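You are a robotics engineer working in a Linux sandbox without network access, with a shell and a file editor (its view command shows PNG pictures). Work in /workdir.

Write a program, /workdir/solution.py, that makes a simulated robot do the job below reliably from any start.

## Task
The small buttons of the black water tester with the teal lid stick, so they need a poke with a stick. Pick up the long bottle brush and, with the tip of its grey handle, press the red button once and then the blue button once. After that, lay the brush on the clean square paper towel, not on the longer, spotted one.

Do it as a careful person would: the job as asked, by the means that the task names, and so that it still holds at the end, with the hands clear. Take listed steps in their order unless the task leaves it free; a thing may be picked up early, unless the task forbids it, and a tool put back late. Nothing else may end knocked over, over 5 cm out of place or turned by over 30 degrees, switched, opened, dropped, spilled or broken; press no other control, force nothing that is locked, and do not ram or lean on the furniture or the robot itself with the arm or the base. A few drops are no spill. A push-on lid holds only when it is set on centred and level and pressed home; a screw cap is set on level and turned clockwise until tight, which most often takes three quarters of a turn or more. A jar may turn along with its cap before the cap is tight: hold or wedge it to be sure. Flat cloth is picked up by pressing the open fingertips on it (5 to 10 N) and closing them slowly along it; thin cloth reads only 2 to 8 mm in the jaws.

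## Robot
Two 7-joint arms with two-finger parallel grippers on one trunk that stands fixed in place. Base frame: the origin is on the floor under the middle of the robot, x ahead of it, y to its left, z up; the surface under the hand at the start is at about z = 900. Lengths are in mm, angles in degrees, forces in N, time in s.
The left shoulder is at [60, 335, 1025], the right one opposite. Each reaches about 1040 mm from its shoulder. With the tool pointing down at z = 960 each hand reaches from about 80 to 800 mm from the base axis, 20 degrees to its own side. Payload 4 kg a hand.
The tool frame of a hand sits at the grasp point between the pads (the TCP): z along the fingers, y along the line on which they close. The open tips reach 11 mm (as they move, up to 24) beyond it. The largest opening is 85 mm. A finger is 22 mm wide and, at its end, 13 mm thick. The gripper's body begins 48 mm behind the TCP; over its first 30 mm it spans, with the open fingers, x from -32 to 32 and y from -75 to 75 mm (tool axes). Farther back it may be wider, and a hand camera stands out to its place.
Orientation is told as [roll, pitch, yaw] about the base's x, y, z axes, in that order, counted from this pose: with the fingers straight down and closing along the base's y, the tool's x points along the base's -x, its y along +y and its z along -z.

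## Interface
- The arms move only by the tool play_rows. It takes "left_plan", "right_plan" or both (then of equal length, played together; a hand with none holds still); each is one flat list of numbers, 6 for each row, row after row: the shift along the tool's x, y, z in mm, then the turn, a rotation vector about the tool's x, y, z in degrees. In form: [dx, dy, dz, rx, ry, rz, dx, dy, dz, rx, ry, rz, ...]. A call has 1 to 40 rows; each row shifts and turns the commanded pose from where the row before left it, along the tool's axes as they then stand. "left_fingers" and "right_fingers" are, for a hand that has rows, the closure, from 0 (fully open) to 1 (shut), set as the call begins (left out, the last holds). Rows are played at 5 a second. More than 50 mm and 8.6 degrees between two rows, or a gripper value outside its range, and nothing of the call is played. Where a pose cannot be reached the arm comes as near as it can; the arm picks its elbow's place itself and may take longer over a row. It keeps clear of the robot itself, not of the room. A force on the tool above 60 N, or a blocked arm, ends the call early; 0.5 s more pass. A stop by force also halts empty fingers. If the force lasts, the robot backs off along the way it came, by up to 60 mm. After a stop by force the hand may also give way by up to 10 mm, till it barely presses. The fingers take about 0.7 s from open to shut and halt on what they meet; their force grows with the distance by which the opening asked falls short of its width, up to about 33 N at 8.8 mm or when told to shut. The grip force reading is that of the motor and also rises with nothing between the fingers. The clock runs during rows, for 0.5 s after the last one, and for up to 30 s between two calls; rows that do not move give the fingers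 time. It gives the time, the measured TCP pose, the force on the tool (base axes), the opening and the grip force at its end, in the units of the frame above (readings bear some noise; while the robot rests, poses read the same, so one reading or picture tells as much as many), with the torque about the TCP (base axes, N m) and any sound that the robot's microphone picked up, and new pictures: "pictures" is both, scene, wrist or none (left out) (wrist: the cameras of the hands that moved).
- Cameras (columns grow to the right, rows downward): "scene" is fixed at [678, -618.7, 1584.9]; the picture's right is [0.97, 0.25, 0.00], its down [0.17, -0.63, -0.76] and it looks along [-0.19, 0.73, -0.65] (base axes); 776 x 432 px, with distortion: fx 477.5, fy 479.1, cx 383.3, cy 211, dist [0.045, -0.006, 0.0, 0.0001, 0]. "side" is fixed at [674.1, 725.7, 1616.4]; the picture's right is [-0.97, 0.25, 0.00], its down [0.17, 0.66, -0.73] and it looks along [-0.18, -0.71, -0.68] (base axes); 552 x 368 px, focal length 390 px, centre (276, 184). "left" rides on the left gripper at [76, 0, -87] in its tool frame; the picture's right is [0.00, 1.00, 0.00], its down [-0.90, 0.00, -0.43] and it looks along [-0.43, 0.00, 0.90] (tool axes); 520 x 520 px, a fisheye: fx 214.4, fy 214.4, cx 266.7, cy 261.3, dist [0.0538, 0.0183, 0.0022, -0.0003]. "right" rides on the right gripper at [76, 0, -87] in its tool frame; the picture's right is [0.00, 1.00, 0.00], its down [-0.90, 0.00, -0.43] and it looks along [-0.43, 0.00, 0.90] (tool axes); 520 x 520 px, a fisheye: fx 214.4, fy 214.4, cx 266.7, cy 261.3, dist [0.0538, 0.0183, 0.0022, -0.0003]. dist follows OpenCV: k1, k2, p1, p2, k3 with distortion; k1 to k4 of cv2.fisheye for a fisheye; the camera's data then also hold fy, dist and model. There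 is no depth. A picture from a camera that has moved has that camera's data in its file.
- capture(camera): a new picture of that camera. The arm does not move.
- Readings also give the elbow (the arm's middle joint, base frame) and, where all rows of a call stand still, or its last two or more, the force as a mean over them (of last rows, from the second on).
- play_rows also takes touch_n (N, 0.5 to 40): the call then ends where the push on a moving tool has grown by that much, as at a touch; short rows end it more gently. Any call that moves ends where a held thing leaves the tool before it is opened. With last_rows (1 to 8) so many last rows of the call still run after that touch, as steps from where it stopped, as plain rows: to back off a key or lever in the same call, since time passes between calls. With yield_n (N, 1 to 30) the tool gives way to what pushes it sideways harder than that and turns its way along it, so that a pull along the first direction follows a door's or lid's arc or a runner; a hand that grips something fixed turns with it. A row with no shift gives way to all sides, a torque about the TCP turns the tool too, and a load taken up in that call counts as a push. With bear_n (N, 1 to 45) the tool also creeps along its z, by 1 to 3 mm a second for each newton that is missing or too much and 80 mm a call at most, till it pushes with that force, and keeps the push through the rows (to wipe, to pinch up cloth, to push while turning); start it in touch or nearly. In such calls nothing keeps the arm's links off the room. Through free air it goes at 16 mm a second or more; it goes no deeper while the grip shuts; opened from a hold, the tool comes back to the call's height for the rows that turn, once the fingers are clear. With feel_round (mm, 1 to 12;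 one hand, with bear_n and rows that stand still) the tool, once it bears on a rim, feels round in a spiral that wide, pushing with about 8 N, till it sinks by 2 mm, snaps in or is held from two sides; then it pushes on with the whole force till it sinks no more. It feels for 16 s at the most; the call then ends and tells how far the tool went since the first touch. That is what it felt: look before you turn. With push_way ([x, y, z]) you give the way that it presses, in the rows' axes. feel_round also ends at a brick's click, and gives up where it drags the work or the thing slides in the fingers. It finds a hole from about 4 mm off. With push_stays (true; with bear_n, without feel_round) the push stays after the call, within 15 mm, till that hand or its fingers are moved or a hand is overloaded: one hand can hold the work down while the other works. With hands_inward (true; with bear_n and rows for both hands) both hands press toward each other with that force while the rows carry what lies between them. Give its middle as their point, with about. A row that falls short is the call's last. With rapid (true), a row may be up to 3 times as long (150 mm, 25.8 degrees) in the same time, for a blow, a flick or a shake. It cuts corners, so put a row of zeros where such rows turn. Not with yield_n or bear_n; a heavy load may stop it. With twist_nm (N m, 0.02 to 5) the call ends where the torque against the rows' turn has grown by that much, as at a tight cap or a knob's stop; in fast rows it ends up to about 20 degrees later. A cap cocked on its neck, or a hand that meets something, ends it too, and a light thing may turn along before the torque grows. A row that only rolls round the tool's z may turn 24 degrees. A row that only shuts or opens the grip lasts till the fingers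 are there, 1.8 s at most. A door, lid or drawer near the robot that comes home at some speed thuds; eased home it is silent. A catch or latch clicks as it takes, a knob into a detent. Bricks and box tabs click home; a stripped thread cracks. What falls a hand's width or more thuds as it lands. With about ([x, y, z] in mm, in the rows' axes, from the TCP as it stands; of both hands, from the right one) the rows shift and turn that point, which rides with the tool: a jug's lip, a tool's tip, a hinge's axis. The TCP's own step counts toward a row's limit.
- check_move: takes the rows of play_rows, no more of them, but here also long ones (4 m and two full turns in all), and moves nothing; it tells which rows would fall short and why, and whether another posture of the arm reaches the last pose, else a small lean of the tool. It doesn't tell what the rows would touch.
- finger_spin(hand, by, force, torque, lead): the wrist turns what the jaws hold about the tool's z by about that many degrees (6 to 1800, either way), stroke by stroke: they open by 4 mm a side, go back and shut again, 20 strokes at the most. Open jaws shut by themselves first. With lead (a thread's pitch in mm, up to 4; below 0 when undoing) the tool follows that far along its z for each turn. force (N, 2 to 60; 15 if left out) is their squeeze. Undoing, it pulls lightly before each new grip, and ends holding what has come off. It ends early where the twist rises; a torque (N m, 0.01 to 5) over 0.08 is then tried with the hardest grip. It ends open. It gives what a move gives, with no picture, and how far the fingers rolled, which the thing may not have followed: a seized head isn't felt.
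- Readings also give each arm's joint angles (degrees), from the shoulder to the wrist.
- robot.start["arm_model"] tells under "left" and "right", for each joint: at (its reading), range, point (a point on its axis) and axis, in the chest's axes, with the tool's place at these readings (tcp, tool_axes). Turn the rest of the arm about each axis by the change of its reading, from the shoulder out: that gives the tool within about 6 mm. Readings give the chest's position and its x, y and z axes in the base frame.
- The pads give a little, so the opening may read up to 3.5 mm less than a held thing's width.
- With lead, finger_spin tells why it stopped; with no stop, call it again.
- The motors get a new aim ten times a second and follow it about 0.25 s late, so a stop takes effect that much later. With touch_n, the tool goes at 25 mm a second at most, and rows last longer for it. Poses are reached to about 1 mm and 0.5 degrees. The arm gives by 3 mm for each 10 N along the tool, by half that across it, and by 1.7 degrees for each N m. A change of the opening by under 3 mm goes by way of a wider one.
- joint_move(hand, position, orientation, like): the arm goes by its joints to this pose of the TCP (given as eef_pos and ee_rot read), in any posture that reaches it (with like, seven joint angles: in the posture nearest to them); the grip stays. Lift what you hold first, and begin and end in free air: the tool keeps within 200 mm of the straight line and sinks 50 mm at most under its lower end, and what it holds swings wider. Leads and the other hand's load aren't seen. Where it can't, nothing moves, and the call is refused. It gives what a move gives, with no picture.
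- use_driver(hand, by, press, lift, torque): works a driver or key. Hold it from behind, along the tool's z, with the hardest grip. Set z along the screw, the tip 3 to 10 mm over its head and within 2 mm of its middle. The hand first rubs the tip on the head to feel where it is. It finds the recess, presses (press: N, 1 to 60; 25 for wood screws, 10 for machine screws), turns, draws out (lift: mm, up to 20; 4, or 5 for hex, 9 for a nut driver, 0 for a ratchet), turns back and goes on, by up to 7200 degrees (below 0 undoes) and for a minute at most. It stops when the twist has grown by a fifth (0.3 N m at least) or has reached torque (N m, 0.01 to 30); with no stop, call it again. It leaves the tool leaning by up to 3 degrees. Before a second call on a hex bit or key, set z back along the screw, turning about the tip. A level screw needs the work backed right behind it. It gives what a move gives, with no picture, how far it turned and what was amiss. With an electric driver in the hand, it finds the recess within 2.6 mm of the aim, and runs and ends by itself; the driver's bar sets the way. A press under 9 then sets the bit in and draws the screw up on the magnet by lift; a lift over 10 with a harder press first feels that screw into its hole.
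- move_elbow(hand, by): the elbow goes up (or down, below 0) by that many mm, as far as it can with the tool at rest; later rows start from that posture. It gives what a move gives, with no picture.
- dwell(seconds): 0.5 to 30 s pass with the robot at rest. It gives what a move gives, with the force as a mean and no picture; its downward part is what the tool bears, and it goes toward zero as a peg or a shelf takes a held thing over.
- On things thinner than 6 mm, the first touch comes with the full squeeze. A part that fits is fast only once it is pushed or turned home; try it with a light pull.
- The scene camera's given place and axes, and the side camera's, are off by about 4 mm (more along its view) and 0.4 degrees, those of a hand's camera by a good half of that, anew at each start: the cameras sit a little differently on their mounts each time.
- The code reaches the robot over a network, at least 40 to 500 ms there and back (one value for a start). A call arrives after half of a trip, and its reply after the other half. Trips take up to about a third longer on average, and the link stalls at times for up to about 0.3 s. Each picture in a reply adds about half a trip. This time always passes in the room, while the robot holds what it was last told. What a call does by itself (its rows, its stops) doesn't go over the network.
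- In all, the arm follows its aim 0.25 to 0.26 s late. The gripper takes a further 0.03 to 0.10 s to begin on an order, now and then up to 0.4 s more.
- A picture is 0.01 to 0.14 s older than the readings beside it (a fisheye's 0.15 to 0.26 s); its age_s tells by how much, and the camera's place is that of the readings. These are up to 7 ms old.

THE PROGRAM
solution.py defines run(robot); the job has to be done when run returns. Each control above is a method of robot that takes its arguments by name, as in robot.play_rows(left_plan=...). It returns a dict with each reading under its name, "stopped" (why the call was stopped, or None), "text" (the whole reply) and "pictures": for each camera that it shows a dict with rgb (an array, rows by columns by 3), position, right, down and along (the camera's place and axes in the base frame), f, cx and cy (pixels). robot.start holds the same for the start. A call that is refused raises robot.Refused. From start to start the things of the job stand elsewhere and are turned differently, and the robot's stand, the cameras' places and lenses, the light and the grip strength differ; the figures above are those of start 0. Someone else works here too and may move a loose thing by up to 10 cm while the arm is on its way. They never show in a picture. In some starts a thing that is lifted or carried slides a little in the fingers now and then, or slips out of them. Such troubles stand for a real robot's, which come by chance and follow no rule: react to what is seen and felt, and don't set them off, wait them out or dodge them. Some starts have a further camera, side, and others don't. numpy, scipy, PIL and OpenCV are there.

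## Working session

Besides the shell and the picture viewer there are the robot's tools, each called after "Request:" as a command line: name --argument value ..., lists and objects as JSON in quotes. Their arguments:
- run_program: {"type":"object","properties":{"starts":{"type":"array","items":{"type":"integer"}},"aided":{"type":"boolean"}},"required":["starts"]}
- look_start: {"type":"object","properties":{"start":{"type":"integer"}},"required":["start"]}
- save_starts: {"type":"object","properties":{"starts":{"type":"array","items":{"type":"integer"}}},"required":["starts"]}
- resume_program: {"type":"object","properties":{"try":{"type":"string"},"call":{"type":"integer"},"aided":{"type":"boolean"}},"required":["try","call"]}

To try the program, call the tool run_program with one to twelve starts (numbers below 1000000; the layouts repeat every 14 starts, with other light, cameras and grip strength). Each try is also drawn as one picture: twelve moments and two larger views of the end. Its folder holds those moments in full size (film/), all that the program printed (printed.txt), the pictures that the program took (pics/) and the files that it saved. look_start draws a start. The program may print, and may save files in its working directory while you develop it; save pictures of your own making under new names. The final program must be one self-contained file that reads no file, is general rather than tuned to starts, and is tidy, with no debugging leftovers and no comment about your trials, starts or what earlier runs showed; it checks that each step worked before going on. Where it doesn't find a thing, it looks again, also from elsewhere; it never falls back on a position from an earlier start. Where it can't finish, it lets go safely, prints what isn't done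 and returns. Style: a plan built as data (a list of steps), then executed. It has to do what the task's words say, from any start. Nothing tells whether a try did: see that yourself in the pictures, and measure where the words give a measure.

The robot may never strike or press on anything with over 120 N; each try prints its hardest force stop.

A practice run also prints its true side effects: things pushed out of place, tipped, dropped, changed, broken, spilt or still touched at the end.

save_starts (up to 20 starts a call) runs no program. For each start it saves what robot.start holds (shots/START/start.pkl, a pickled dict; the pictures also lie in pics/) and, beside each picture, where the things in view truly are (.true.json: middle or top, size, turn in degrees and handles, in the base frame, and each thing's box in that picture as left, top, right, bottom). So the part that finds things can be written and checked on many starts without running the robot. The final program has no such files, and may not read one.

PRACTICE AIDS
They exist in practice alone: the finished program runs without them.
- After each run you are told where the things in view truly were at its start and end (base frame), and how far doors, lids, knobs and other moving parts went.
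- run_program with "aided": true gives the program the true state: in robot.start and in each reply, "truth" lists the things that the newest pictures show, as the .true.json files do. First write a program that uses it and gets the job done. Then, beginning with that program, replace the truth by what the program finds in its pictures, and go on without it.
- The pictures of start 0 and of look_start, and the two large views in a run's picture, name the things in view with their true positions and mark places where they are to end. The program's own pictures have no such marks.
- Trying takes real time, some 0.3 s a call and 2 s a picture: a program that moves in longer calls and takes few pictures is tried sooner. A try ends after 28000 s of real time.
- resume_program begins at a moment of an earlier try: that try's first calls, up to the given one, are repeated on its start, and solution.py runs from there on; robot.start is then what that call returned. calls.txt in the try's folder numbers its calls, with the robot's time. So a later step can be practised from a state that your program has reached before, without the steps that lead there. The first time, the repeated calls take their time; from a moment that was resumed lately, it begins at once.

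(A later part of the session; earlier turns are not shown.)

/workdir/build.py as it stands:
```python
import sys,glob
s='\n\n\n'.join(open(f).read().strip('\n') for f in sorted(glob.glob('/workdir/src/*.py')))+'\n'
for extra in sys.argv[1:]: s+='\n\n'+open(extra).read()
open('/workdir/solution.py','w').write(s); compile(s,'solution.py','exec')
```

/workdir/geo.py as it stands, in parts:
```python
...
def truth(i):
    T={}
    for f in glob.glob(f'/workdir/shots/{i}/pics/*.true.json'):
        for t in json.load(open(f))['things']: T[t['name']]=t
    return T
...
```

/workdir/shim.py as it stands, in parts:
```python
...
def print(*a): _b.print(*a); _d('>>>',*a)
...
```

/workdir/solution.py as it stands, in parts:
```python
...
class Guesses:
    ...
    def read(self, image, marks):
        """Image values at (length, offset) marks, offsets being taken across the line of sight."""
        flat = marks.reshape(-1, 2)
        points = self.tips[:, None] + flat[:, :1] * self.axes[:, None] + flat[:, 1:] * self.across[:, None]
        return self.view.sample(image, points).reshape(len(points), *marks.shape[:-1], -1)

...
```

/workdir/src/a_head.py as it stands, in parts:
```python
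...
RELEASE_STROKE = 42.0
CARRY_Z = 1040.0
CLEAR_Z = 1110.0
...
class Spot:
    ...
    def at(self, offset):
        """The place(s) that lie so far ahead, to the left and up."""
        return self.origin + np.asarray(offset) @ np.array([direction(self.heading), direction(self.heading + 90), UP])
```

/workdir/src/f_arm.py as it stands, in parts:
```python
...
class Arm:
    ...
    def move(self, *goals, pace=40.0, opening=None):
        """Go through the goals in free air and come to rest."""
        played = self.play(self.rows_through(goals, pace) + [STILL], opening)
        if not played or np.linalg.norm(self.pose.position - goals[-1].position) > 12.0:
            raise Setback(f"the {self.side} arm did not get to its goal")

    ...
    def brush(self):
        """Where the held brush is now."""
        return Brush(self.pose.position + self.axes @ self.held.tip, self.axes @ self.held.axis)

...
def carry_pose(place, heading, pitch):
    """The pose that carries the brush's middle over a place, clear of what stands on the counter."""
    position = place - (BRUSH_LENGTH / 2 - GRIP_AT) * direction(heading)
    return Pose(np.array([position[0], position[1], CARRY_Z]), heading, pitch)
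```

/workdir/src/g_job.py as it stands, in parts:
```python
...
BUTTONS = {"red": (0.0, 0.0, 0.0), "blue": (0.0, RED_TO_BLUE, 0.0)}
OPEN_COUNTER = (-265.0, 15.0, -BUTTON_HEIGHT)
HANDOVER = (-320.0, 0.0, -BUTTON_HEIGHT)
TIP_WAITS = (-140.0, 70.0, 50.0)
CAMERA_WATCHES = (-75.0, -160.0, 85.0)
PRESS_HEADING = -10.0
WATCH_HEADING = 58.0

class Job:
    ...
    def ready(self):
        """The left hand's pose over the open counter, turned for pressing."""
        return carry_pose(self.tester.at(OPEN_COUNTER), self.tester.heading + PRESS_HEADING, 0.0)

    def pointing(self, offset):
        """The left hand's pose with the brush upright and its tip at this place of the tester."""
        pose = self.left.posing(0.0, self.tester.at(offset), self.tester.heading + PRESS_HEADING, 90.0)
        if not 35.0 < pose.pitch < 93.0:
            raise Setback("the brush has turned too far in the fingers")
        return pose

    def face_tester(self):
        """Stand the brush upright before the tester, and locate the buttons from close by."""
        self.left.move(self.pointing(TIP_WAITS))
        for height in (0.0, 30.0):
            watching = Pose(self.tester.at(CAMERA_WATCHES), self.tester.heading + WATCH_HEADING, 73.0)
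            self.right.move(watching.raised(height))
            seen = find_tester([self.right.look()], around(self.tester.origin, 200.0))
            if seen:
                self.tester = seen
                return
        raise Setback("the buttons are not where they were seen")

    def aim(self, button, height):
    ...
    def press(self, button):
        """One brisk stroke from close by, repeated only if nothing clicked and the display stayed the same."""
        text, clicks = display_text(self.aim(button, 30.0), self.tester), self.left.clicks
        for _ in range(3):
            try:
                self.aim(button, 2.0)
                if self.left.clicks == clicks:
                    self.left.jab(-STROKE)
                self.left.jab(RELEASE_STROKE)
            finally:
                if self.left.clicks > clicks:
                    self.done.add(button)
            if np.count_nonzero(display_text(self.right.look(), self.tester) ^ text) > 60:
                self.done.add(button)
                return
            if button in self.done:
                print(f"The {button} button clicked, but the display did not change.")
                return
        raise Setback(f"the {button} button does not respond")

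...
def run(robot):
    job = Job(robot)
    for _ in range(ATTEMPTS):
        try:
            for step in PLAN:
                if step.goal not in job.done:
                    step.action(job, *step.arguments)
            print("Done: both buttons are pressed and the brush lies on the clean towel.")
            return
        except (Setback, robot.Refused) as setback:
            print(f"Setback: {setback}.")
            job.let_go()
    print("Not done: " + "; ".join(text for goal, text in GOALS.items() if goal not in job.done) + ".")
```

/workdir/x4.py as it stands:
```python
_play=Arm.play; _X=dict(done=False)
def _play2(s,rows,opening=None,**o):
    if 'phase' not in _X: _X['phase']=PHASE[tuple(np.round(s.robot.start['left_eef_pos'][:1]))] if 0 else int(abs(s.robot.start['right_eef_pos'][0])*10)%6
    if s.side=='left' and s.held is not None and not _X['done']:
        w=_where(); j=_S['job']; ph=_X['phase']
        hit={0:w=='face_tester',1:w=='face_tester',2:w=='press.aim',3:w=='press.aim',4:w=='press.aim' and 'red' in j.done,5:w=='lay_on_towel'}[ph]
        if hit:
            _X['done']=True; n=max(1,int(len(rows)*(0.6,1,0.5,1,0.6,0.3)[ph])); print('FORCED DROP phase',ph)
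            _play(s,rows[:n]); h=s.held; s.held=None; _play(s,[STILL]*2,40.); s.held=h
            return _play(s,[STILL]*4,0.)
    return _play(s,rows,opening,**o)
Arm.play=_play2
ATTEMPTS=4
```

```bash
cd /workdir && for s in 102 109; do echo == $s; grep -B3 "slipped" runs/028_start$s/dev.txt | sed 's/q=\[[^]]*\]//; s/e=\[[^]]*\]//' | cut -c1-150; done; cat runs/025_start22/printed.txt | head; grep -B4 slipped runs/021_start4/dev.txt | sed 's/q=\[[^]]*\]//; s/e=\[[^]]*\]//' | cut -c1-130;  grep -h "fit_held" runs/02[36]_*/dev.txt | awk '{print}' | sed 's/.*shift/shift/' | cut -c1-30 | awk '{gsub(/[\[\]]/," "); if ($5>2.0) print}' | head -40
```

```text
== 102
    #10 fit_lying score 0.78 tip [ 549.2 -206.8  908.7] hd 114 shift [-0.6  3.   0. ] 0.5 ERR [-3.   3.9  0.3] 1.5 (0.3s)
[45.4] take_brush.pick_up play_ l n=5 p=[ 522 -144  928] F=[-0.2, -0.3, -0.1] w=24.1    
[47.0] take_brush.pick_up play_ l n=4 p=[ 522 -144  958] F=[-0.1, -0.2, 0.7] w=10.2    
>>> Setback: the brush slipped out of the fingers.
--
[113.5] press.aim play_ l n=4 p=[ 709  185 1075] F=[0.2, -0.3, -0.4] w=24.5    
[114.9] press.aim play_ l n=2 p=[ 708  186 1076] F=[0.5, -0.1, 0.2] w=39.9   thud 
[116.9] press.aim play_ l n=4 p=[ 708  186 1076] F=[-0.4, -0.1, 0.4] w=0.0    
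>>> Setback: the brush slipped out of the fingers.
== 109
[56.2] face_tester play_ l n=6 p=[ 592  115 1073] F=[-1.0, -0.1, 0.2] w=24.1    
[57.4] face_tester play_ l n=2 p=[ 593  115 1074] F=[0.1, 0.6, -1.5] w=40.9   thud, click 
[59.2] face_tester play_ l n=4 p=[ 593  115 1074] F=[0.6, -0.5, 0.4] w=0.0    
>>> Setback: the brush slipped out of the fingers.
--
[100.0] take_brush.fetch_brush play_ r n=4 p=[ 473  -94 1040] F=[0.1, 0.0, -1.0] w=24.5    
[101.6] take_brush.fetch_brush.set_down play_ r n=5 p=[475 -86 962] F=[0.3, 0.6, -0.5] w=24.5    
[103.8] take_brush.fetch_brush.set_down play_ r n=16 p=[475 -86 948] F=[-0.1, -0.7, 0.0] w=0.0    stopped in row 8 (right hand): the force on the tool
>>> Setback: the brush slipped out of the fingers.
--
[135.0] take_brush.pick_up play_ l n=5 p=[469 -89 929] F=[0.4, 0.1, -0.6] w=24.2    
[136.4] take_brush.pick_up play_ l n=4 p=[469 -89 959] F=[0.0, 0.5, -1.0] w=24.2    
[138.8] take_brush play_ l n=18 p=[ 522    7 1040] F=[-0.3, 0.1, -0.6] w=0.0    stopped in row 10 (left hand): the held thing left the tool; the comma
>>> Setback: the brush slipped out of the fingers.
Traceback (most recent call last):
  File "solution.py", line 916, in run
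    if i%9==0: L.hold(fit_held(v,L.brush,L.axes[:,1]))
                                 ^^^^^^^
  File "solution.py", line 640, in brush
    return Brush(self.pose.position + self.axes @ self.held.tip, self.axes @ self.held.axis)
[45.5] take_brush.pick_up play_ l n=5 p=[ 521 -146  929] F=[-0.4, -0.5, 0.2] w=24.3   
[47.1] take_brush.pick_up play_ l n=4 p=[ 521 -147  959] F=[0.2, -0.1, -0.5] w=24.3   
[51.8] take_brush play_ l n=20 p=[ 457  153 1040] F=[0.0, -0.5, -1.0] w=24.3   
[54.2] take_brush play_ l n=7 p=[ 408  189 1041] F=[-0.3, 0.5, -0.6] w=0.0   stopped in row 7 (left hand): the held thing left the
>>> Setback: the brush slipped out of the fingers.
--
[408.8] take_brush.pick_up play_ l n=4 p=[410 184 926] F=[-0.3, 0.6, -0.2] w=63.1   
    #65 fit_lying score 0.77 tip [342.6 195.6 908.7] hd -10 shift [2.1 0.3 0. ] 0.5 ERR [-2.8  1.6 -1.7] 4.1 (0.3s)
[411.7] take_brush.pick_up play_ l n=5 p=[410 184 926] F=[0.7, 0.1, 0.7] w=17.7   
[413.2] take_brush.pick_up play_ l n=4 p=[410 184 957] F=[0.2, 0.9, 0.2] w=0.1   
>>> Setback: the brush slipped out of the fingers.
--
[447.1] take_brush.pick_up play_ l n=5 p=[401 186 927] F=[0.5, 0.2, -0.1] w=17.7   
[448.6] take_brush.pick_up play_ l n=4 p=[401 187 958] F=[0.2, 0.5, -0.9] w=17.7   
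[450.7] take_brush play_ l n=7 p=[ 408  190 1040] F=[0.7, -0.1, -0.7] w=17.7   
[453.7] lay_on_towel play_ l n=10 p=[ 389  524 1040] F=[-1.0, -1.1, 0.1] w=0.0   stopped in row 10 (left hand): the held thing lef
>>> Setback: the brush slipped out of the fingers.
--
    #87 fit_lying score 0.54 tip [319.9 474.3 908.7] hd -39 shift [-2.9 -0.4  0. ] 1.0 ERR [-3.8  5.7  1.1] 4.6 (0.3s)
[535.7] take_brush.pick_up play_ l n=5 p=[378 430 928] F=[0.9, -0.2, 0.5] w=20.6   
[537.2] take_brush.pick_up play_ l n=4 p=[378 430 957] F=[-0.1, 0.4, -0.6] w=20.6   
[539.5] take_brush play_ l n=15 p=[ 423  282 1022] F=[-0.3, 0.3, 0.5] w=0.0   stopped in row 8 (left hand): the held thing left th
>>> Setback: the brush slipped out of the fingers.
shift  -2.2  0.4  4.5  2.2 ERR
```

```bash
cd /workdir && python - <<'EOF'
def sub(f,a,b):
    s=open(f).read(); assert s.count(a)==1,(f,a,s.count(a)); open(f,'w').write(s.replace(a,b))
g='src/g_job.py'
sub('src/a_head.py','CARRY_Z = 1040.0','CARRY_Z = 1005.0')
sub(g,'''TIP_WAITS = (-140.0, 70.0, 50.0)
''','''TIP_STANDS = (-250.0, 170.0, -30.0)
TIP_PASSES = (-110.0, 60.0, 35.0)
''')
sub(g,'''PRESS_HEADING = -10.0
''','''STAND_HEADING = -60.0
PRESS_HEADING = -10.0
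''')
sub(g,'''        """The left hand's pose over the open counter, turned for pressing."""
        return carry_pose(self.tester.at(OPEN_COUNTER), self.tester.heading + PRESS_HEADING, 0.0)

    def pointing(self, offset):
''','''        """The left hand's pose over the open counter, with the bristles turned away from the tester."""
        return carry_pose(self.tester.at(OPEN_COUNTER), self.tester.heading + STAND_HEADING, 0.0)

    def pointing(self, offset, heading=PRESS_HEADING):
''')
sub(g,'self.tester.heading + PRESS_HEADING, 90.0)','self.tester.heading + heading, 90.0)')
sub(g,'''        """Stand the brush upright before the tester, and locate the buttons from close by."""
        self.left.move(self.pointing(TIP_WAITS))
''','''        """Turn the brush upright over the open counter, locate the buttons from close by and go toward them."""
        self.left.move(self.pointing(TIP_STANDS, STAND_HEADING))
''')
sub(g,'''                self.tester = seen
                return
''','''                self.tester = seen
                self.left.move(self.pointing(TIP_PASSES))
                return
''')
sub(g,'''        for _ in range(3):
            self.left.move(carry_pose(self.towel''','''        if self.left.brush.axis[2] > 0.7:
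            self.left.move(self.pointing(TIP_PASSES), self.pointing(TIP_STANDS, STAND_HEADING))
        for _ in range(3):
            self.left.move(carry_pose(self.towel''')
sub(g,'''            print("Done: both buttons are pressed and the brush lies on the clean towel.")
''','''            print("Done: both buttons are pressed and the brush lies on the clean towel.")
            if job.left.clicks + job.right.clicks > len(BUTTONS):
                print("There were more clicks than buttons: one may have been pressed twice.")
''')
EOF
sed -i "s/hit={.*/hit={0:w=='face_tester',1:w=='face_tester',2:w=='face_tester' and s.brush.axis[2]>.9,3:w=='press.aim',4:w=='take_brush',5:w=='lay_on_towel'}[ph]/; s/(0.6,1,0.5,1,0.6,0.3)/(0.6,1,0.6,0.5,0.7,0.5)/" x4.py; python build.py shim.py; python -c "
from geo import *
print(truth(0).get('photometer'), truth(3).get('photometer'))"
```

```text
None None
```

Request:
run_program --starts '[112,113,114,115,116,117,118,119,120,121,122,123]' --aided true

```text
start 112: the program ran to its end; ended at 118 s after 58 calls; force stops 0; side effects: none; picture: runs/029_start112/film.png
truly, at the start (base frame, mm): bottle brush middle [493.0, -115.0, 932.0], turned 119.0 degrees; power button middle [830.0, 105.0, 966.0], slid to -0.0 (shut 0.0, open 3.0); zero button middle [830.0, 148.0, 966.0], slid to -0.0 (shut 0.0, open 3.0); spare paper towel middle [500.0, 400.0, 900.0]; pool thermometer middle [730.0, -156.0, 907.0], turned -70.0 degrees; chlorine tablet middle [682.0, -286.0, 911.0], turned -90.0 degrees; tablet tub middle [710.0, -286.0, 930.0], turned -90.0 degrees; chlorine tablet middle [710.0, -314.0, 911.0], turned -90.0 degrees; read button middle [830.0, 55.0, 966.0], slid to -0.0 (shut 0.0,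 open 3.0); chlorine tablet middle [738.0, -286.0, 911.0], turned -90.0 degrees
truly, at the end (base frame, mm): bottle brush middle [502.0, 402.0, 933.0], turned -47.0 degrees; power button middle [830.0, 105.0, 966.0], slid to -0.0 (shut 0.0, open 3.0); zero button middle [830.0, 148.0, 966.0], slid to -0.0 (shut 0.0, open 3.0); spare paper towel middle [501.0, 399.0, 900.0]; chlorine tablet middle [682.0, -286.0, 911.0], turned -90.0 degrees; tablet tub middle [710.0, -286.0, 930.0], turned -90.0 degrees; chlorine tablet middle [710.0, -258.0, 911.0], turned -90.0 degrees; chlorine tablet middle [710.0, -314.0, 911.0], turned -90.0 degrees; pool thermometer middle [730.0, -156.0, 907.0], turned -70.0 degrees
truly, parts that move: power button slides from 0 (shut) to 3 (open) mm: -0 at the start, -0 to 3 on the way, -0 at the end; zero button slides from 0 (shut) to 3 (open) mm: -0 at the start, -0 to 3 on the way, -0 at the end; read button slides from 0 (shut) to 3 (open) mm: -0 at the start, -0 to -0 on the way, -0 at the end; top right test bench drawer slides from 0 (shut) to 655 (open) mm: 0 at the start, 0 to 0 on the way, 0 at the end; second right test bench drawer slides from 0 (shut) to 655 (open) mm: 0 at the start, 0 to 0 on the way, 0 at the end; photometer lid turns from 0 (shut) to 88 (open) degrees: -0 at the start, -0 to -0 on the way, -0 at the end; left test bench cupboard door turns from 0 (shut) to 94 (open) degrees: 0 at the start, 0 to 0 on the way, 0 at the end
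Done: both buttons are pressed and the brush lies on the clean towel.

start 113: the program ran to its end; ended at 122 s after 55 calls; force stops 0; side effects: none; picture: runs/029_start113/film.png
truly, at the start (base frame, mm): bottle brush middle [490.0, 163.0, 932.0], turned 175.0 degrees; power button middle [830.0, 105.0, 966.0], slid to -0.0 (shut 0.0, open 3.0); zero button middle [830.0, 148.0, 966.0], slid to -0.0 (shut 0.0, open 3.0); spare paper towel middle [500.0, 400.0, 900.0]; read button middle [830.0, 55.0, 966.0], slid to -0.0 (shut 0.0, open 3.0); pool thermometer middle [793.0, -100.0, 907.0], turned -70.0 degrees; chlorine tablet middle [745.0, -230.0, 911.0], turned -90.0 degrees; tablet tub middle [773.0, -230.0, 930.0], turned -90.0 degrees; chlorine tablet middle [773.0, -258.0, 911.0], turned -90.0 degrees; top right test bench drawer middle [701.0, -113.0, 769.0], slid to 0.0 (shut 0.0, open 655.0); photometer middle [880.0, 130.0, 957.0], turned -90.0 degrees; spare sample bottle cap middle [913.0, -220.0, 1023.0], turned -84.0 degrees; photometer lid middle [901.0, 190.0, 991.0], turned to -0.0 degrees (shut 0.0, open 88.0)
truly, at the end (base frame, mm): bottle brush middle [504.0, 400.0, 933.0], turned -46.0 degrees; power button middle [830.0, 105.0, 966.0], slid to -0.0 (shut 0.0, open 3.0); zero button middle [830.0, 148.0, 966.0], slid to -0.0 (shut 0.0, open 3.0); spare paper towel middle [501.0, 398.0, 900.0]
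truly, parts that move: power button slides from 0 (shut) to 3 (open) mm: -0 at the start, -0 to 3 on the way, -0 at the end; zero button slides from 0 (shut) to 3 (open) mm: -0 at the start, -0 to 3 on the way, -0 at the end; read button slides from 0 (shut) to 3 (open) mm: -0 at the start, -0 to -0 on the way, -0 at the end; top right test bench drawer slides from 0 (shut) to 655 (open) mm: 0 at the start, 0 to 0 on the way, 0 at the end; photometer lid turns from 0 (shut) to 88 (open) degrees: -0 at the start, -0 to -0 on the way, -0 at the end; left test bench cupboard door turns from 0 (shut) to 94 (open) degrees: 0 at the start, 0 to 0 on the way, 0 at the end
Done: both buttons are pressed and the brush lies on the clean towel.

start 114: the program ran to its end; ended at 114 s after 56 calls; force stops 0; side effects: none; picture: runs/029_start114/film.png
truly, at the start (base frame, mm): bottle brush middle [568.0, -117.0, 932.0], turned 83.0 degrees; power button middle [880.0, 55.0, 966.0], slid to -0.0 (shut 0.0, open 3.0); zero button middle [880.0, 98.0, 966.0], slid to -0.0 (shut 0.0, open 3.0); spare paper towel middle [550.0, 350.0, 900.0]; chlorine comparator middle [728.0, 454.0, 947.0], turned -96.0 degrees
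truly, at the end (base frame, mm): bottle brush middle [553.0, 354.0, 933.0], turned -46.0 degrees; power button middle [880.0, 55.0, 966.0], slid to -0.0 (shut 0.0, open 3.0); zero button middle [880.0, 98.0, 966.0], slid to -0.0 (shut 0.0, open 3.0); spare paper towel middle [550.0, 350.0, 900.0]
truly, parts that move: power button slides from 0 (shut) to 3 (open) mm: -0 at the start, -0 to 3 on the way, -0 at the end; zero button slides from 0 (shut) to 3 (open) mm: -0 at the start, -0 to 3 on the way, -0 at the end; top right test bench drawer slides from 0 (shut) to 655 (open) mm: 0 at the start, 0 to 0 on the way, 0 at the end; read button slides from 0 (shut) to 3 (open) mm: -0 at the start, -0 to -0 on the way, -0 at the end; second right test bench drawer slides from 0 (shut) to 655 (open) mm: 0 at the start, 0 to 0 on the way, 0 at the end; photometer lid turns from 0 (shut) to 88 (open) degrees: -0 at the start, -0 to -0 on the way, -0 at the end; left test bench cupboard door turns from 0 (shut) to 94 (open) degrees: 0 at the start, 0 to 0 on the way, 0 at the end
Done: both buttons are pressed and the brush lies on the clean towel.

start 115: the program ran to its end; ended at 163 s after 85 calls; force stops 0; side effects: none; picture: runs/029_start115/film.png
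truly, at the start (base frame, mm): bottle brush middle [589.0, 140.0, 932.0], turned -159.0 degrees; power button middle [830.0, 55.0, 966.0], slid to -0.0 (shut 0.0, open 3.0); zero button middle [830.0, 98.0, 966.0], slid to -0.0 (shut 0.0, open 3.0); spare paper towel middle [500.0, 350.0, 900.0]; chlorine comparator middle [678.0, 454.0, 947.0], turned -96.0 degrees
truly, at the end (base frame, mm): bottle brush middle [499.0, 369.0, 928.0], turned -52.0 degrees; power button middle [830.0, 55.0, 966.0], slid to -0.0 (shut 0.0, open 3.0); zero button middle [830.0, 98.0, 966.0], slid to -0.0 (shut 0.0, open 3.0); spare paper towel middle [494.0, 364.0, 900.0]; chlorine tablet middle [710.0, -313.0, 911.0], turned -90.0 degrees; tablet tub middle [710.0, -341.0, 930.0], turned -90.0 degrees; pool thermometer middle [730.0, -211.0, 907.0], turned -70.0 degrees
truly, parts that move: power button slides from 0 (shut) to 3 (open) mm: -0 at the start, -0 to 3 on the way, -0 at the end; zero button slides from 0 (shut) to 3 (open) mm: -0 at the start, -0 to 3 on the way, -0 at the end; read button slides from 0 (shut) to 3 (open) mm: -0 at the start, -0 to -0 on the way, -0 at the end; photometer lid turns from 0 (shut) to 88 (open) degrees: -0 at the start, -0 to -0 on the way, -0 at the end; left test bench cupboard door turns from 0 (shut) to 94 (open) degrees: 0 at the start, 0 to 0 on the way, 0 at the end
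Setback: the brush slipped out of the fingers.
Done: both buttons are pressed and the brush lies on the clean towel.

start 116: the program ran to its end; ended at 114 s after 56 calls; force stops 0; side effects: none; picture: runs/029_start116/film.png
truly, at the start (base frame, mm): bottle brush middle [485.0, -58.0, 932.0], turned 115.0 degrees; power button middle [780.0, 155.0, 966.0], slid to -0.0 (shut 0.0, open 3.0); zero button middle [780.0, 198.0, 966.0], slid to -0.0 (shut 0.0, open 3.0); spare paper towel middle [450.0, 450.0, 900.0]; chlorine tablet middle [697.0, -180.0, 911.0], turned -90.0 degrees; chlorine tablet middle [725.0, -152.0, 911.0], turned -90.0 degrees; tablet tub middle [725.0, -180.0, 930.0], turned -90.0 degrees; pool thermometer middle [745.0, -50.0, 907.0], turned -70.0 degrees; chlorine tablet middle [725.0, -208.0, 911.0], turned -90.0 degrees; chlorine tablet middle [753.0, -180.0, 911.0], turned -90.0 degrees; read button middle [780.0, 105.0, 966.0], slid to -0.0 (shut 0.0, open 3.0); top right test bench drawer middle [651.0, -63.0, 769.0], slid to 0.0 (shut 0.0, open 655.0); spare sample bottle cap middle [865.0, -170.0, 1023.0], turned -84.0 degrees
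truly, at the end (base frame, mm): bottle brush middle [451.0, 452.0, 933.0], turned -47.0 degrees; power button middle [780.0, 155.0, 966.0], slid to -0.0 (shut 0.0, open 3.0); zero button middle [780.0, 198.0, 966.0], slid to -0.0 (shut 0.0, open 3.0); spare paper towel middle [451.0, 449.0, 900.0]; chlorine tablet middle [697.0, -180.0, 911.0], turned -90.0 degrees; tablet tub middle [725.0, -180.0, 930.0], turned -90.0 degrees; chlorine tablet middle [725.0, -208.0, 911.0], turned -90.0 degrees; chlorine tablet middle [725.0, -152.0, 911.0], turned -90.0 degrees
truly, parts that move: power button slides from 0 (shut) to 3 (open) mm: -0 at the start, -0 to 3 on the way, -0 at the end; zero button slides from 0 (shut) to 3 (open) mm: -0 at the start, -0 to 3 on the way, -0 at the end; read button slides from 0 (shut) to 3 (open) mm: -0 at the start, -0 to -0 on the way, -0 at the end; top right test bench drawer slides from 0 (shut) to 655 (open) mm: 0 at the start, 0 to 0 on the way, 0 at the end; photometer lid turns from 0 (shut) to 88 (open) degrees: -0 at the start, -0 to -0 on the way, -0 at the end; left test bench cupboard door turns from 0 (shut) to 94 (open) degrees: 0 at the start, 0 to 0 on the way, 0 at the end
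Done: both buttons are pressed and the brush lies on the clean towel.

start 117: the program ran to its end; ended at 120 s after 53 calls; force stops 0; side effects: none; picture: runs/029_start117/film.png
truly, at the start (base frame, mm): bottle brush middle [455.0, 165.0, 932.0], turned 28.0 degrees; power button middle [780.0, 155.0, 966.0], slid to -0.0 (shut 0.0, open 3.0); zero button middle [780.0, 198.0, 966.0], slid to -0.0 (shut 0.0, open 3.0); spare paper towel middle [450.0, 450.0, 900.0]; chlorine tablet middle [632.0, -134.0, 911.0], turned -90.0 degrees; tablet tub middle [660.0, -134.0, 930.0], turned -90.0 degrees
truly, at the end (base frame, mm): bottle brush middle [451.0, 449.0, 933.0], turned -47.0 degrees; power button middle [780.0, 155.0, 966.0], slid to -0.0 (shut 0.0, open 3.0); zero button middle [780.0, 198.0, 966.0], slid to -0.0 (shut 0.0, open 3.0); spare paper towel middle [450.0, 450.0, 900.0]; chlorine tablet middle [632.0, -134.0, 911.0], turned -90.0 degrees; tablet tub middle [660.0, -134.0, 930.0], turned -90.0 degrees; chlorine tablet middle [660.0, -162.0, 911.0], turned -90.0 degrees; chlorine tablet middle [660.0, -106.0, 911.0], turned -90.0 degrees; chlorine tablet middle [688.0, -134.0, 911.0], turned -90.0 degrees
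truly, parts that move: power button slides from 0 (shut) to 3 (open) mm: -0 at the start, -0 to 3 on the way, -0 at the end; zero button slides from 0 (shut) to 3 (open) mm: -0 at the start, -0 to 3 on the way, -0 at the end; read button slides from 0 (shut) to 3 (open) mm: -0 at the start, -0 to -0 on the way, -0 at the end; photometer lid turns from 0 (shut) to 88 (open) degrees: -0 at the start, -0 to -0 on the way, -0 at the end; left test bench cupboard door turns from 0 (shut) to 94 (open) degrees: 0 at the start, 0 to 0 on the way, 0 at the end
Done: both buttons are pressed and the brush lies on the clean towel.

start 118: the program ran to its end; ended at 171 s after 80 calls; force stops 0; side effects: none; picture: runs/029_start118/film.png
truly, at the start (base frame, mm): bottle brush middle [519.0, 183.0, 932.0], turned -21.0 degrees; power button middle [830.0, 105.0, 966.0], slid to -0.0 (shut 0.0, open 3.0); zero button middle [830.0, 148.0, 966.0], slid to -0.0 (shut 0.0, open 3.0); spare paper towel middle [500.0, 400.0, 900.0]; pool thermometer middle [704.0, -100.0, 907.0], turned -70.0 degrees; chlorine comparator middle [678.0, 504.0, 947.0], turned -96.0 degrees; tablet tub middle [684.0, -230.0, 930.0], turned -90.0 degrees; chlorine tablet middle [684.0, -258.0, 911.0], turned -90.0 degrees; read button middle [830.0, 55.0, 966.0], slid to -0.0 (shut 0.0, open 3.0); spare sample bottle cap middle [824.0, -220.0, 1023.0], turned -84.0 degrees
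truly, at the end (base frame, mm): bottle brush middle [505.0, 404.0, 933.0], turned -47.0 degrees; power button middle [830.0, 105.0, 966.0], slid to -0.0 (shut 0.0, open 3.0); zero button middle [830.0, 148.0, 966.0], slid to -0.0 (shut 0.0, open 3.0); spare paper towel middle [501.0, 399.0, 900.0]; tablet tub middle [684.0, -230.0, 930.0], turned -90.0 degrees; chlorine tablet middle [684.0, -202.0, 911.0], turned -90.0 degrees; chlorine tablet middle [684.0, -258.0, 911.0], turned -90.0 degrees; chlorine tablet middle [712.0, -230.0, 911.0], turned -90.0 degrees; pool thermometer middle [704.0, -100.0, 907.0], turned -70.0 degrees
truly, parts that move: power button slides from 0 (shut) to 3 (open) mm: -0 at the start, -0 to 3 on the way, -0 at the end; zero button slides from 0 (shut) to 3 (open) mm: -0 at the start, -0 to 3 on the way, -0 at the end; read button slides from 0 (shut) to 3 (open) mm: -0 at the start, -0 to -0 on the way, -0 at the end; photometer lid turns from 0 (shut) to 88 (open) degrees: -0 at the start, -0 to -0 on the way, -0 at the end; right test bench cupboard door turns from 0 (shut) to 94 (open) degrees: 0 at the start, 0 to 0 on the way, 0 at the end; top right test bench drawer slides from 0 (shut) to 655 (open) mm: 0 at the start, 0 to 0 on the way, 0 at the end; left test bench cupboard door turns from 0 (shut) to 94 (open) degrees: 0 at the start, 0 to 0 on the way, 0 at the end
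Setback: the brush slipped out of the fingers.
Done: both buttons are pressed and the brush lies on the clean towel.

start 119: the program ran to its end; ended at 160 s after 79 calls; force stops 0; side effects: none; picture: runs/029_start119/film.png
truly, at the start (base frame, mm): bottle brush middle [543.0, 133.0, 932.0], turned 173.0 degrees; power button middle [830.0, 55.0, 966.0], slid to -0.0 (shut 0.0, open 3.0); zero button middle [830.0, 98.0, 966.0], slid to -0.0 (shut 0.0, open 3.0); spare paper towel middle [500.0, 350.0, 900.0]; chlorine comparator middle [678.0, 454.0, 947.0], turned -96.0 degrees; yellow dropper cap middle [790.0, 340.0, 971.0], turned -85.0 degrees; yellow dropper cap middle [790.0, 410.0, 971.0], turned -82.0 degrees; dpd dye dropper middle [790.0, 340.0, 940.0], turned -85.0 degrees; red dropper cap middle [790.0, 480.0, 971.0], turned -79.0 degrees; dpd buffer dropper middle [790.0, 410.0, 940.0], turned -82.0 degrees; phenol red dropper middle [790.0, 480.0, 940.0], turned -79.0 degrees
truly, at the end (base frame, mm): bottle brush middle [503.0, 358.0, 933.0], turned -46.0 degrees; power button middle [830.0, 55.0, 966.0], slid to -0.0 (shut 0.0, open 3.0); zero button middle [830.0, 98.0, 966.0], slid to -0.0 (shut 0.0, open 3.0); spare paper towel middle [500.0, 350.0, 900.0]; chlorine tablet middle [682.0, -308.0, 911.0], turned -90.0 degrees; chlorine tablet middle [710.0, -280.0, 911.0], turned -90.0 degrees; tablet tub middle [710.0, -308.0, 930.0], turned -90.0 degrees; pool thermometer middle [730.0, -178.0, 907.0], turned -70.0 degrees; chlorine tablet middle [710.0, -336.0, 911.0], turned -90.0 degrees
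truly, parts that move: power button slides from 0 (shut) to 3 (open) mm: -0 at the start, -0 to 3 on the way, -0 at the end; zero button slides from 0 (shut) to 3 (open) mm: -0 at the start, -0 to 3 on the way, -0 at the end; read button slides from 0 (shut) to 3 (open) mm: -0 at the start, -0 to -0 on the way, -0 at the end; photometer lid turns from 0 (shut) to 88 (open) degrees: -0 at the start, -0 to -0 on the way, -0 at the end; left test bench cupboard door turns from 0 (shut) to 94 (open) degrees: 0 at the start, 0 to 0 on the way, 0 at the end
Setback: the brush slipped out of the fingers.
Done: both buttons are pressed and the brush lies on the clean towel.

start 120: the program ran to its end; ended at 129 s after 69 calls; force stops 0; side effects: none; picture: runs/029_start120/film.png
truly, at the start (base frame, mm): bottle brush middle [570.0, 185.0, 932.0], turned 11.0 degrees; power button middle [880.0, 105.0, 966.0], slid to -0.0 (shut 0.0, open 3.0); zero button middle [880.0, 148.0, 966.0], slid to -0.0 (shut 0.0, open 3.0); spare paper towel middle [550.0, 400.0, 900.0]
truly, at the end (base frame, mm): bottle brush middle [555.0, 403.0, 932.0], turned -51.0 degrees; power button middle [880.0, 105.0, 966.0], slid to -0.0 (shut 0.0, open 3.0); zero button middle [880.0, 148.0, 966.0], slid to -0.0 (shut 0.0, open 3.0); spare paper towel middle [550.0, 400.0, 900.0]
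truly, parts that move: power button slides from 0 (shut) to 3 (open) mm: -0 at the start, -0 to 3 on the way, -0 at the end; zero button slides from 0 (shut) to 3 (open) mm: -0 at the start, -0 to 3 on the way, -0 at the end; read button slides from 0 (shut) to 3 (open) mm: -0 at the start, -0 to -0 on the way, -0 at the end; photometer lid turns from 0 (shut) to 88 (open) degrees: -0 at the start, -0 to -0 on the way, -0 at the end; top right test bench drawer slides from 0 (shut) to 655 (open) mm: 0 at the start, 0 to 0 on the way, 0 at the end; right test bench cupboard door turns from 0 (shut) to 94 (open) degrees: 0 at the start, 0 to 0 on the way, 0 at the end; left test bench cupboard door turns from 0 (shut) to 94 (open) degrees: 0 at the start, 0 to 0 on the way, 0 at the end
Setback: the brush is not where it was seen.
Done: both buttons are pressed and the brush lies on the clean towel.

start 121: the program ran to its end; ended at 122 s after 54 calls; force stops 0; side effects: none; picture: runs/029_start121/film.png
truly, at the start (base frame, mm): bottle brush middle [469.0, -58.0, 932.0], turned 102.0 degrees; power button middle [780.0, 105.0, 966.0], slid to -0.0 (shut 0.0, open 3.0); zero button middle [780.0, 148.0, 966.0], slid to -0.0 (shut 0.0, open 3.0); spare paper towel middle [450.0, 400.0, 900.0]; chlorine tablet middle [589.0, -230.0, 911.0], turned -90.0 degrees; pool thermometer middle [637.0, -100.0, 907.0], turned -70.0 degrees; chlorine tablet middle [617.0, -202.0, 911.0], turned -90.0 degrees; tablet tub middle [617.0, -230.0, 930.0], turned -90.0 degrees; chlorine tablet middle [617.0, -258.0, 911.0], turned -90.0 degrees; chlorine tablet middle [645.0, -230.0, 911.0], turned -90.0 degrees; spare sample bottle cap middle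 [757.0, -220.0, 1023.0], turned -84.0 degrees; spare sample bottle middle [757.0, -220.0, 964.0], turned -84.0 degrees; read button middle [780.0, 55.0, 966.0], slid to -0.0 (shut 0.0, open 3.0); top right test bench drawer middle [651.0, -113.0, 769.0], slid to 0.0 (shut 0.0, open 655.0)
truly, at the end (base frame, mm): bottle brush middle [449.0, 398.0, 933.0], turned -47.0 degrees; power button middle [780.0, 105.0, 966.0], slid to -0.0 (shut 0.0, open 3.0); zero button middle [780.0, 148.0, 966.0], slid to -0.0 (shut 0.0, open 3.0); spare paper towel middle [450.0, 400.0, 900.0]; chlorine tablet middle [589.0, -230.0, 911.0], turned -90.0 degrees; tablet tub middle [617.0, -230.0, 930.0], turned -90.0 degrees; chlorine tablet middle [617.0, -202.0, 911.0], turned -90.0 degrees; chlorine tablet middle [617.0, -258.0, 911.0], turned -90.0 degrees; chlorine tablet middle [645.0, -230.0, 911.0], turned -90.0 degrees; pool thermometer middle [637.0, -100.0, 907.0], turned -70.0 degrees; spare sample bottle cap middle [757.0, -220.0, 1023.0], turned -84.0 degrees; spare sample bottle middle [757.0, -220.0, 964.0], turned -84.0 degrees
truly, parts that move: power button slides from 0 (shut) to 3 (open) mm: -0 at the start, -0 to 3 on the way, -0 at the end; zero button slides from 0 (shut) to 3 (open) mm: -0 at the start, -0 to 3 on the way, -0 at the end; read button slides from 0 (shut) to 3 (open) mm: -0 at the start, -0 to -0 on the way, -0 at the end; top right test bench drawer slides from 0 (shut) to 655 (open) mm: 0 at the start, 0 to 0 on the way, 0 at the end; second right test bench drawer slides from 0 (shut) to 655 (open) mm: 0 at the start, 0 to 0 on the way, 0 at the end; photometer lid turns from 0 (shut) to 88 (open) degrees: -0 at the start, -0 to -0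 on the way, -0 at the end; left test bench cupboard door turns from 0 (shut) to 94 (open) degrees: 0 at the start, 0 to 0 on the way, 0 at the end
Done: both buttons are pressed and the brush lies on the clean towel.

start 122: the program ran to its end; ended at 187 s after 96 calls; force stops 0; side effects: none; picture: runs/029_start122/film.png
truly, at the start (base frame, mm): bottle brush middle [410.0, 12.0, 932.0], turned -84.0 degrees; power button middle [780.0, 55.0, 966.0], slid to -0.0 (shut 0.0, open 3.0); zero button middle [780.0, 98.0, 966.0], slid to -0.0 (shut 0.0, open 3.0); spare paper towel middle [450.0, 350.0, 900.0]; chlorine tablet middle [695.0, -280.0, 911.0], turned -90.0 degrees; pool thermometer middle [743.0, -150.0, 907.0], turned -70.0 degrees; tablet tub middle [723.0, -280.0, 930.0], turned -90.0 degrees; read button middle [780.0, 5.0, 966.0], slid to -0.0 (shut 0.0, open 3.0); chlorine comparator middle [628.0, 454.0, 947.0], turned -96.0 degrees; chlorine tablet middle [723.0, -308.0, 911.0], turned -90.0 degrees; chlorine tablet middle [751.0, -280.0, 911.0], turned -90.0 degrees; top right test bench drawer middle [651.0, -163.0, 769.0], slid to 0.0 (shut 0.0, open 655.0); yellow dropper cap middle [740.0, 340.0, 971.0], turned -85.0 degrees; yellow dropper cap middle [740.0, 410.0, 971.0], turned -82.0 degrees; dpd dye dropper middle [740.0, 340.0, 940.0], turned -85.0 degrees
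truly, at the end (base frame, mm): bottle brush middle [439.0, 344.0, 925.0], turned -43.0 degrees; power button middle [780.0, 55.0, 966.0], slid to -0.0 (shut 0.0, open 3.0); zero button middle [780.0, 98.0, 966.0], slid to -0.0 (shut 0.0, open 3.0); spare paper towel middle [450.0, 350.0, 900.0]; chlorine tablet middle [695.0, -280.0, 911.0], turned -90.0 degrees; chlorine comparator middle [628.0, 454.0, 947.0], turned -96.0 degrees; tablet tub middle [723.0, -280.0, 930.0], turned -90.0 degrees; chlorine tablet middle [723.0, -252.0, 911.0], turned -90.0 degrees; yellow dropper cap middle [740.0, 340.0, 971.0], turned -85.0 degrees
truly, parts that move: power button slides from 0 (shut) to 3 (open) mm: -0 at the start, -0 to 3 on the way, -0 at the end; zero button slides from 0 (shut) to 3 (open) mm: -0 at the start, -0 to 3 on the way, -0 at the end; read button slides from 0 (shut) to 3 (open) mm: -0 at the start, -0 to -0 on the way, -0 at the end; top right test bench drawer slides from 0 (shut) to 655 (open) mm: 0 at the start, 0 to 0 on the way, 0 at the end; photometer lid turns from 0 (shut) to 88 (open) degrees: -0 at the start, -0 to -0 on the way, -0 at the end; left test bench cupboard door turns from 0 (shut) to 94 (open) degrees: 0 at the start, 0 to 0 on the way, 0 at the end
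Setback: the brush is not where it was seen.
Setback: the brush slipped out of the fingers.
Done: both buttons are pressed and the brush lies on the clean towel.

start 123: the program ran to its end; ended at 225 s after 121 calls; force stops 0; side effects: none; picture: runs/029_start123/film.png
truly, at the start (base frame, mm): bottle brush middle [518.0, -93.0, 932.0], turned -162.0 degrees; power button middle [830.0, 55.0, 966.0], slid to -0.0 (shut 0.0, open 3.0); zero button middle [830.0, 98.0, 966.0], slid to -0.0 (shut 0.0, open 3.0); spare paper towel middle [500.0, 350.0, 900.0]; chlorine comparator middle [678.0, 454.0, 947.0], turned -96.0 degrees; yellow dropper cap middle [790.0, 340.0, 971.0], turned -85.0 degrees
truly, at the end (base frame, mm): bottle brush middle [505.0, 350.0, 933.0], turned -46.0 degrees; power button middle [830.0, 55.0, 966.0], slid to -0.0 (shut 0.0, open 3.0); zero button middle [830.0, 98.0, 966.0], slid to -0.0 (shut 0.0, open 3.0); spare paper towel middle [500.0, 350.0, 900.0]
truly, parts that move: power button slides from 0 (shut) to 3 (open) mm: -0 at the start, -0 to 3 on the way, -0 at the end; zero button slides from 0 (shut) to 3 (open) mm: -0 at the start, -0 to 3 on the way, -0 at the end; read button slides from 0 (shut) to 3 (open) mm: -0 at the start, -0 to -0 on the way, -0 at the end; photometer lid turns from 0 (shut) to 88 (open) degrees: -0 at the start, -0 to -0 on the way, -0 at the end; left test bench cupboard door turns from 0 (shut) to 94 (open) degrees: 0 at the start, 0 to 0 on the way, 0 at the end
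Setback: the right arm did not get to its goal.
Setback: the brush slipped out of the fingers.
Done: both buttons are pressed and the brush lies on the clean towel.
```

```bash
cd /workdir && for s in 115 118 119 122 123; do echo == $s; grep -B5 "slipped\|did not get" runs/029_start$s/dev.txt | sed 's/e=\[[^]]*\]//' | cut -c1-200; done; grep -h "face_tester play_ l\|lay_on_towel play_ l" runs/029_start11[2-7]/dev.txt | cut -c1-150
```

```text
== 115
[88.2] press play_ l n=3 p=[ 821  100 1037] F=[-0.6, 0.7, 16.9] w=23.4 q=[ -9  56 -53  94 -26 -52  58]  click 
[89.5] press play_ l n=3 p=[ 821   98 1058] F=[-0.9, -0.2, -0.6] w=22.2 q=[ -9  53 -54  92 -32 -48  61]   
    #21 display_text lit 513 (0.1s)
[92.7] lay_on_towel play_ l n=11 p=[ 577  239 1015] F=[-0.1, 0.4, -0.6] w=20.1 q=[-68  79 -88 113  17  18  66]   
[95.4] lay_on_towel play_ l n=12 p=[ 458  393 1006] F=[1.6, -0.3, 0.7] w=0.0 q=[-67  27 -71 101  18  63  43]   stopped in row 11 (left hand): the held thing left the tool; the commanded pose is now th
>>> Setback: the brush slipped out of the fingers.
== 118
    #9 fit_lying score 0.91 tip [363.3 248.3 908.7] hd -23 shift [-0.7  0.9  0. ] 0.5 ERR [-0.6  2.6  0.3] 1.5 (0.3s)
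[45.9] take_brush.pick_up play_ l n=4 p=[430 223 928] F=[0.3, 0.1, 0.1] w=63.3 q=[  8  30 -13  93   7  74  -1]   
    #10 fit_lying score 0.89 tip [361.6 249.6 908.7] hd -23 shift [-1.6  1.3  0. ] 0.5 ERR [-2.2  3.9  0.3] 2.0 (0.3s)
[49.4] take_brush.pick_up play_ l n=5 p=[429 222 928] F=[-0.8, 0.3, -0.9] w=24.5 q=[  8  30 -13  93   7  74  -1]   
[51.0] take_brush.pick_up play_ l n=4 p=[430 222 958] F=[0.1, 0.4, 0.3] w=0.0 q=[  8  28 -13  90   7  79  -1]   
>>> Setback: the brush slipped out of the fingers.
== 119
    #9 fit_lying score 0.85 tip [707.1 106.1 908.7] hd 171 shift [ 2.8 -1.6  0. ] 1.0 ERR [-1.3 -3.2  0.3] 2.0 (0.3s)
[43.8] take_brush.pick_up play_ l n=4 p=[636 116 928] F=[0.2, 0.2, -0.1] w=63.1 q=[ 12  38 -17  79  18  50 154]   
    #10 fit_lying score 0.80 tip [714.1 105.6 908.7] hd 172 shift [ 7.  -0.5  0. ] 0.5 ERR [ 5.7 -3.7  0.3] 1.5 (0.3s)
[46.2] take_brush.pick_up play_ l n=5 p=[636 117 929] F=[0.3, 0.3, 1.2] w=24.6 q=[ 12  37 -17  80  19  50 154]   
[47.6] take_brush.pick_up play_ l n=4 p=[636 118 959] F=[0.0, 0.4, -0.4] w=0.0 q=[ 12  36 -18  77  18  54 155]   
>>> Setback: the brush slipped out of the fingers.
== 122
    #16 fit_lying score 0.82 tip [351.4  99.7 908.7] hd -84 shift [-2.3  1.8  0. ] 1.0 ERR [-0.9  3.2  0.3] 0.0 (0.2s)
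[75.9] take_brush.pick_up play_ l n=5 p=[360  26 930] F=[-0.5, 0.5, 1.2] w=24.3 q=[ 35  35 -26  87  22  78  18]   
[77.3] take_brush.pick_up play_ l n=4 p=[360  27 960] F=[0.3, 0.3, -0.1] w=24.3 q=[ 35  33 -27  84  21  82  19]   
[80.6] take_brush play_ l n=13 p=[ 465  144 1004] F=[-0.2, 0.3, -0.5] w=24.3 q=[  9  22 -23  88   9  71  26]   
[83.5] face_tester play_ l n=11 p=[ 518  228 1012] F=[1.1, 0.6, -0.6] w=0.0 q=[-71  56 -76 122 -41  19 114]  thud 
>>> Setback: the brush slipped out of the fingers.
== 123
[49.3] take_brush.pick_up play_ l n=4 p=[612 -66 958] F=[-0.7, 0.6, -0.4] w=24.5 q=[ 34  51 -22  48  32  77 110]   
[53.9] take_brush play_ l n=20 p=[ 516  152 1005] F=[-0.2, 0.0, -1.5] w=24.2 q=[16 27 -8 79  4 74 35]   
[54.8] take_brush play_ l n=1 p=[ 516  152 1005] F=[0.4, 0.0, -0.4] w=24.2 q=[16 27 -8 79  4 74 35]   
[57.6] face_tester play_ l n=11 p=[ 572  236 1006] F=[-0.2, 0.0, -1.7] w=24.2 q=[-62  50 -61 114 -57  30 129]   
[61.9] face_tester play_ r n=16 p=[ 756 -105 1052] F=[0.1, 0.7, -0.8] w=85.4 q=[141 -69 100  85  10  19  62]  thud stopped in row 16 (left hand): the held thing left the tool; the commanded pose is no
>>> Setback: the right arm did not get to its goal.
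--
    #16 fit_lying score 0.93 tip [595.2 215.7 908.7] hd -60 shift [-2.8  1.9  0. ] 0.5 ERR [0.6 1.2 0.3] 0.5 (0.3s)
[100.1] take_brush.fetch_brush.pick_up play_ l n=4 p=[628 157 927] F=[0.2, -0.3, -0.3] w=63.2 q=[ 11  45 -12  62   8  74  38]   
    #17 fit_lying score 0.92 tip [595.2 216.8 908.7] hd -61 shift [0.  1.2 0. ] 0.5 ERR [0.6 2.3 0.3] 1.0 (0.3s)
[102.6] take_brush.fetch_brush.pick_up play_ l n=5 p=[628 157 928] F=[0.2, -0.6, 0.4] w=24.1 q=[ 12  45 -12  62   9  74  38]   
[104.0] take_brush.fetch_brush.pick_up play_ l n=4 p=[629 157 958] F=[0.4, 0.6, -0.3] w=0.0 q=[ 12  44 -12  58   8  79  39]   
>>> Setback: the brush slipped out of the fingers.
[61.4] face_tester play_ l n=11 p=[ 571  286 1007] F=[0.3, -0.1, -0.4] w=24.4 q=[-73  80 -94 110  36  29  46] e=[ 174  728 1106]  
[68.3] face_tester play_ l n=8 p=[ 706  165 1070] F=[0.4, -0.3, -0.5] w=24.4 q=[ -1  26 -25 114 -30 -31  32] e=[ 240  340 1406]  
[89.3] lay_on_towel play_ l n=11 p=[ 571  281 1011] F=[0.1, 0.5, 0.0] w=24.4 q=[-72  75 -89 110  21  26  60] e=[ 171  718 1142]  
[92.0] lay_on_towel play_ l n=11 p=[ 436  478 1006] F=[-0.5, 0.2, -0.6] w=24.4 q=[-66  31 -69  94  30  76  40] e=[ 140  524 1390]  
[60.1] face_tester play_ l n=11 p=[ 574  291 1012] F=[0.0, 0.4, -0.6] w=23.7 q=[-34  34  -5 109 -76  71 140] e=[ 255  468 1370]  
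[67.7] face_tester play_ l n=8 p=[ 708  167 1076] F=[-0.2, -0.9, 0.1] w=23.7 q=[  34   23   23  114 -174   25  166] e=[ 203  240 1412]  
[88.2] lay_on_towel play_ l n=11 p=[ 578  290 1015] F=[-1.1, 0.1, -1.7] w=23.7 q=[ -6  43  37 109 -91 102 148] e=[ 347  367 1330]  
[91.4] lay_on_towel play_ l n=12 p=[ 438  473 1005] F=[0.5, 0.3, -0.2] w=23.3 q=[ 28  27  73  98 -26  75  98] e=[ 236  246 1396]  
[57.7] face_tester play_ l n=10 p=[ 622  237 1014] F=[0.8, 0.0, -0.1] w=24.4 q=[-60  65 -85 101  23  28  50] e=[ 243  661 1208]  
[64.7] face_tester play_ l n=8 p=[ 757  118 1080] F=[0.1, -0.5, -0.9] w=24.4 q=[ 32  28  17  95 -40  -3  30] e=[ 231  232 1398]  
[84.8] lay_on_towel play_ l n=11 p=[ 625  238 1007] F=[-0.2, -0.5, -1.2] w=24.4 q=[-59  65 -82 100  17  29  57] e=[ 240  662 1208]  
[87.5] lay_on_towel play_ l n=10 p=[ 486  425 1005] F=[0.1, 0.3, 0.5] w=24.4 q=[-50  30 -58  89  27  75  36] e=[ 189  493 1391]  
[58.2] face_tester play_ l n=11 p=[ 569  226 1012] F=[0.7, 0.1, -0.6] w=24.4 q=[-52  40 -43 115 -73  44 139] e=[ 217  543 1354]  
[67.7] face_tester play_ l n=8 p=[ 712  119 1080] F=[0.9, -0.3, -0.5] w=24.4 q=[-16  38 -59 108 -49 -47  64] e=[ 305  407 1359]  
[92.7] lay_on_towel play_ l n=11 p=[ 577  239 1015] F=[-0.1, 0.4, -0.6] w=20.1 q=[-68  79 -88 113  17  18  66] e=[ 200  719 1109]  
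[95.4] lay_on_towel play_ l n=12 p=[ 458  393 1006] F=[1.6, -0.3, 0.7] w=0.0 q=[-67  27 -71 101  18  63  43] e=[ 123  503 1405]  stopped in row 11 (le
[137.0] lay_on_towel play_ l n=9 p=[ 430  432 1005] F=[0.1, -0.7, -0.3] w=21.2 q=[-19  13  -4 100   1  68  62] e=[ 145  364 1436]  
[57.3] face_tester play_ l n=11 p=[ 518  332 1003] F=[0.5, 1.5, -0.9] w=24.8 q=[ -82   86 -100  113   39   39   46] e=[ 108  749 1059]  
[64.2] face_tester play_ l n=8 p=[ 657  217 1072] F=[0.0, 0.5, -0.3] w=24.8 q=[-18  21 -36 124 -17 -33  24] e=[ 200  382 1419]  
[82.7] lay_on_towel play_ l n=11 p=[ 522  343 1008] F=[0.4, 0.8, -0.5] w=24.9 q=[-83  82 -96 110  26  39  60] e=[ 102  745 1088]  
[85.4] lay_on_towel play_ l n=11 p=[ 385  524 1005] F=[-0.1, -0.6, -0.6] w=24.9 q=[-82  34 -82  99  35  78  42] e=[  79  557 1374]  
[54.4] face_tester play_ l n=11 p=[ 519  329 1014] F=[-1.1, -1.3, -0.3] w=24.3 q=[-80  52 -66 113 -38  39 116] e=[ 113  654 1290]  
[62.0] face_tester play_ l n=8 p=[ 657  216 1078] F=[-0.3, -0.1, -0.8] w=24.3 q=[-42  51 -89 123 -46 -58  78] e=[ 294  556 1291]  
[83.4] lay_on_towel play_ l n=11 p=[ 525  338 1011] F=[-0.5, 0.1, -0.9] w=24.3 q=[-81  61 -76 109 -16  38  97] e=[ 104  694 1234]  
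[86.4] lay_on_towel play_ l n=11 p=[ 386  519 1007] F=[-0.5, -0.5, -0.3] w=24.3 q=[-70  19 -52 100  16  69  62] e=[ 100  455 1423]  
```

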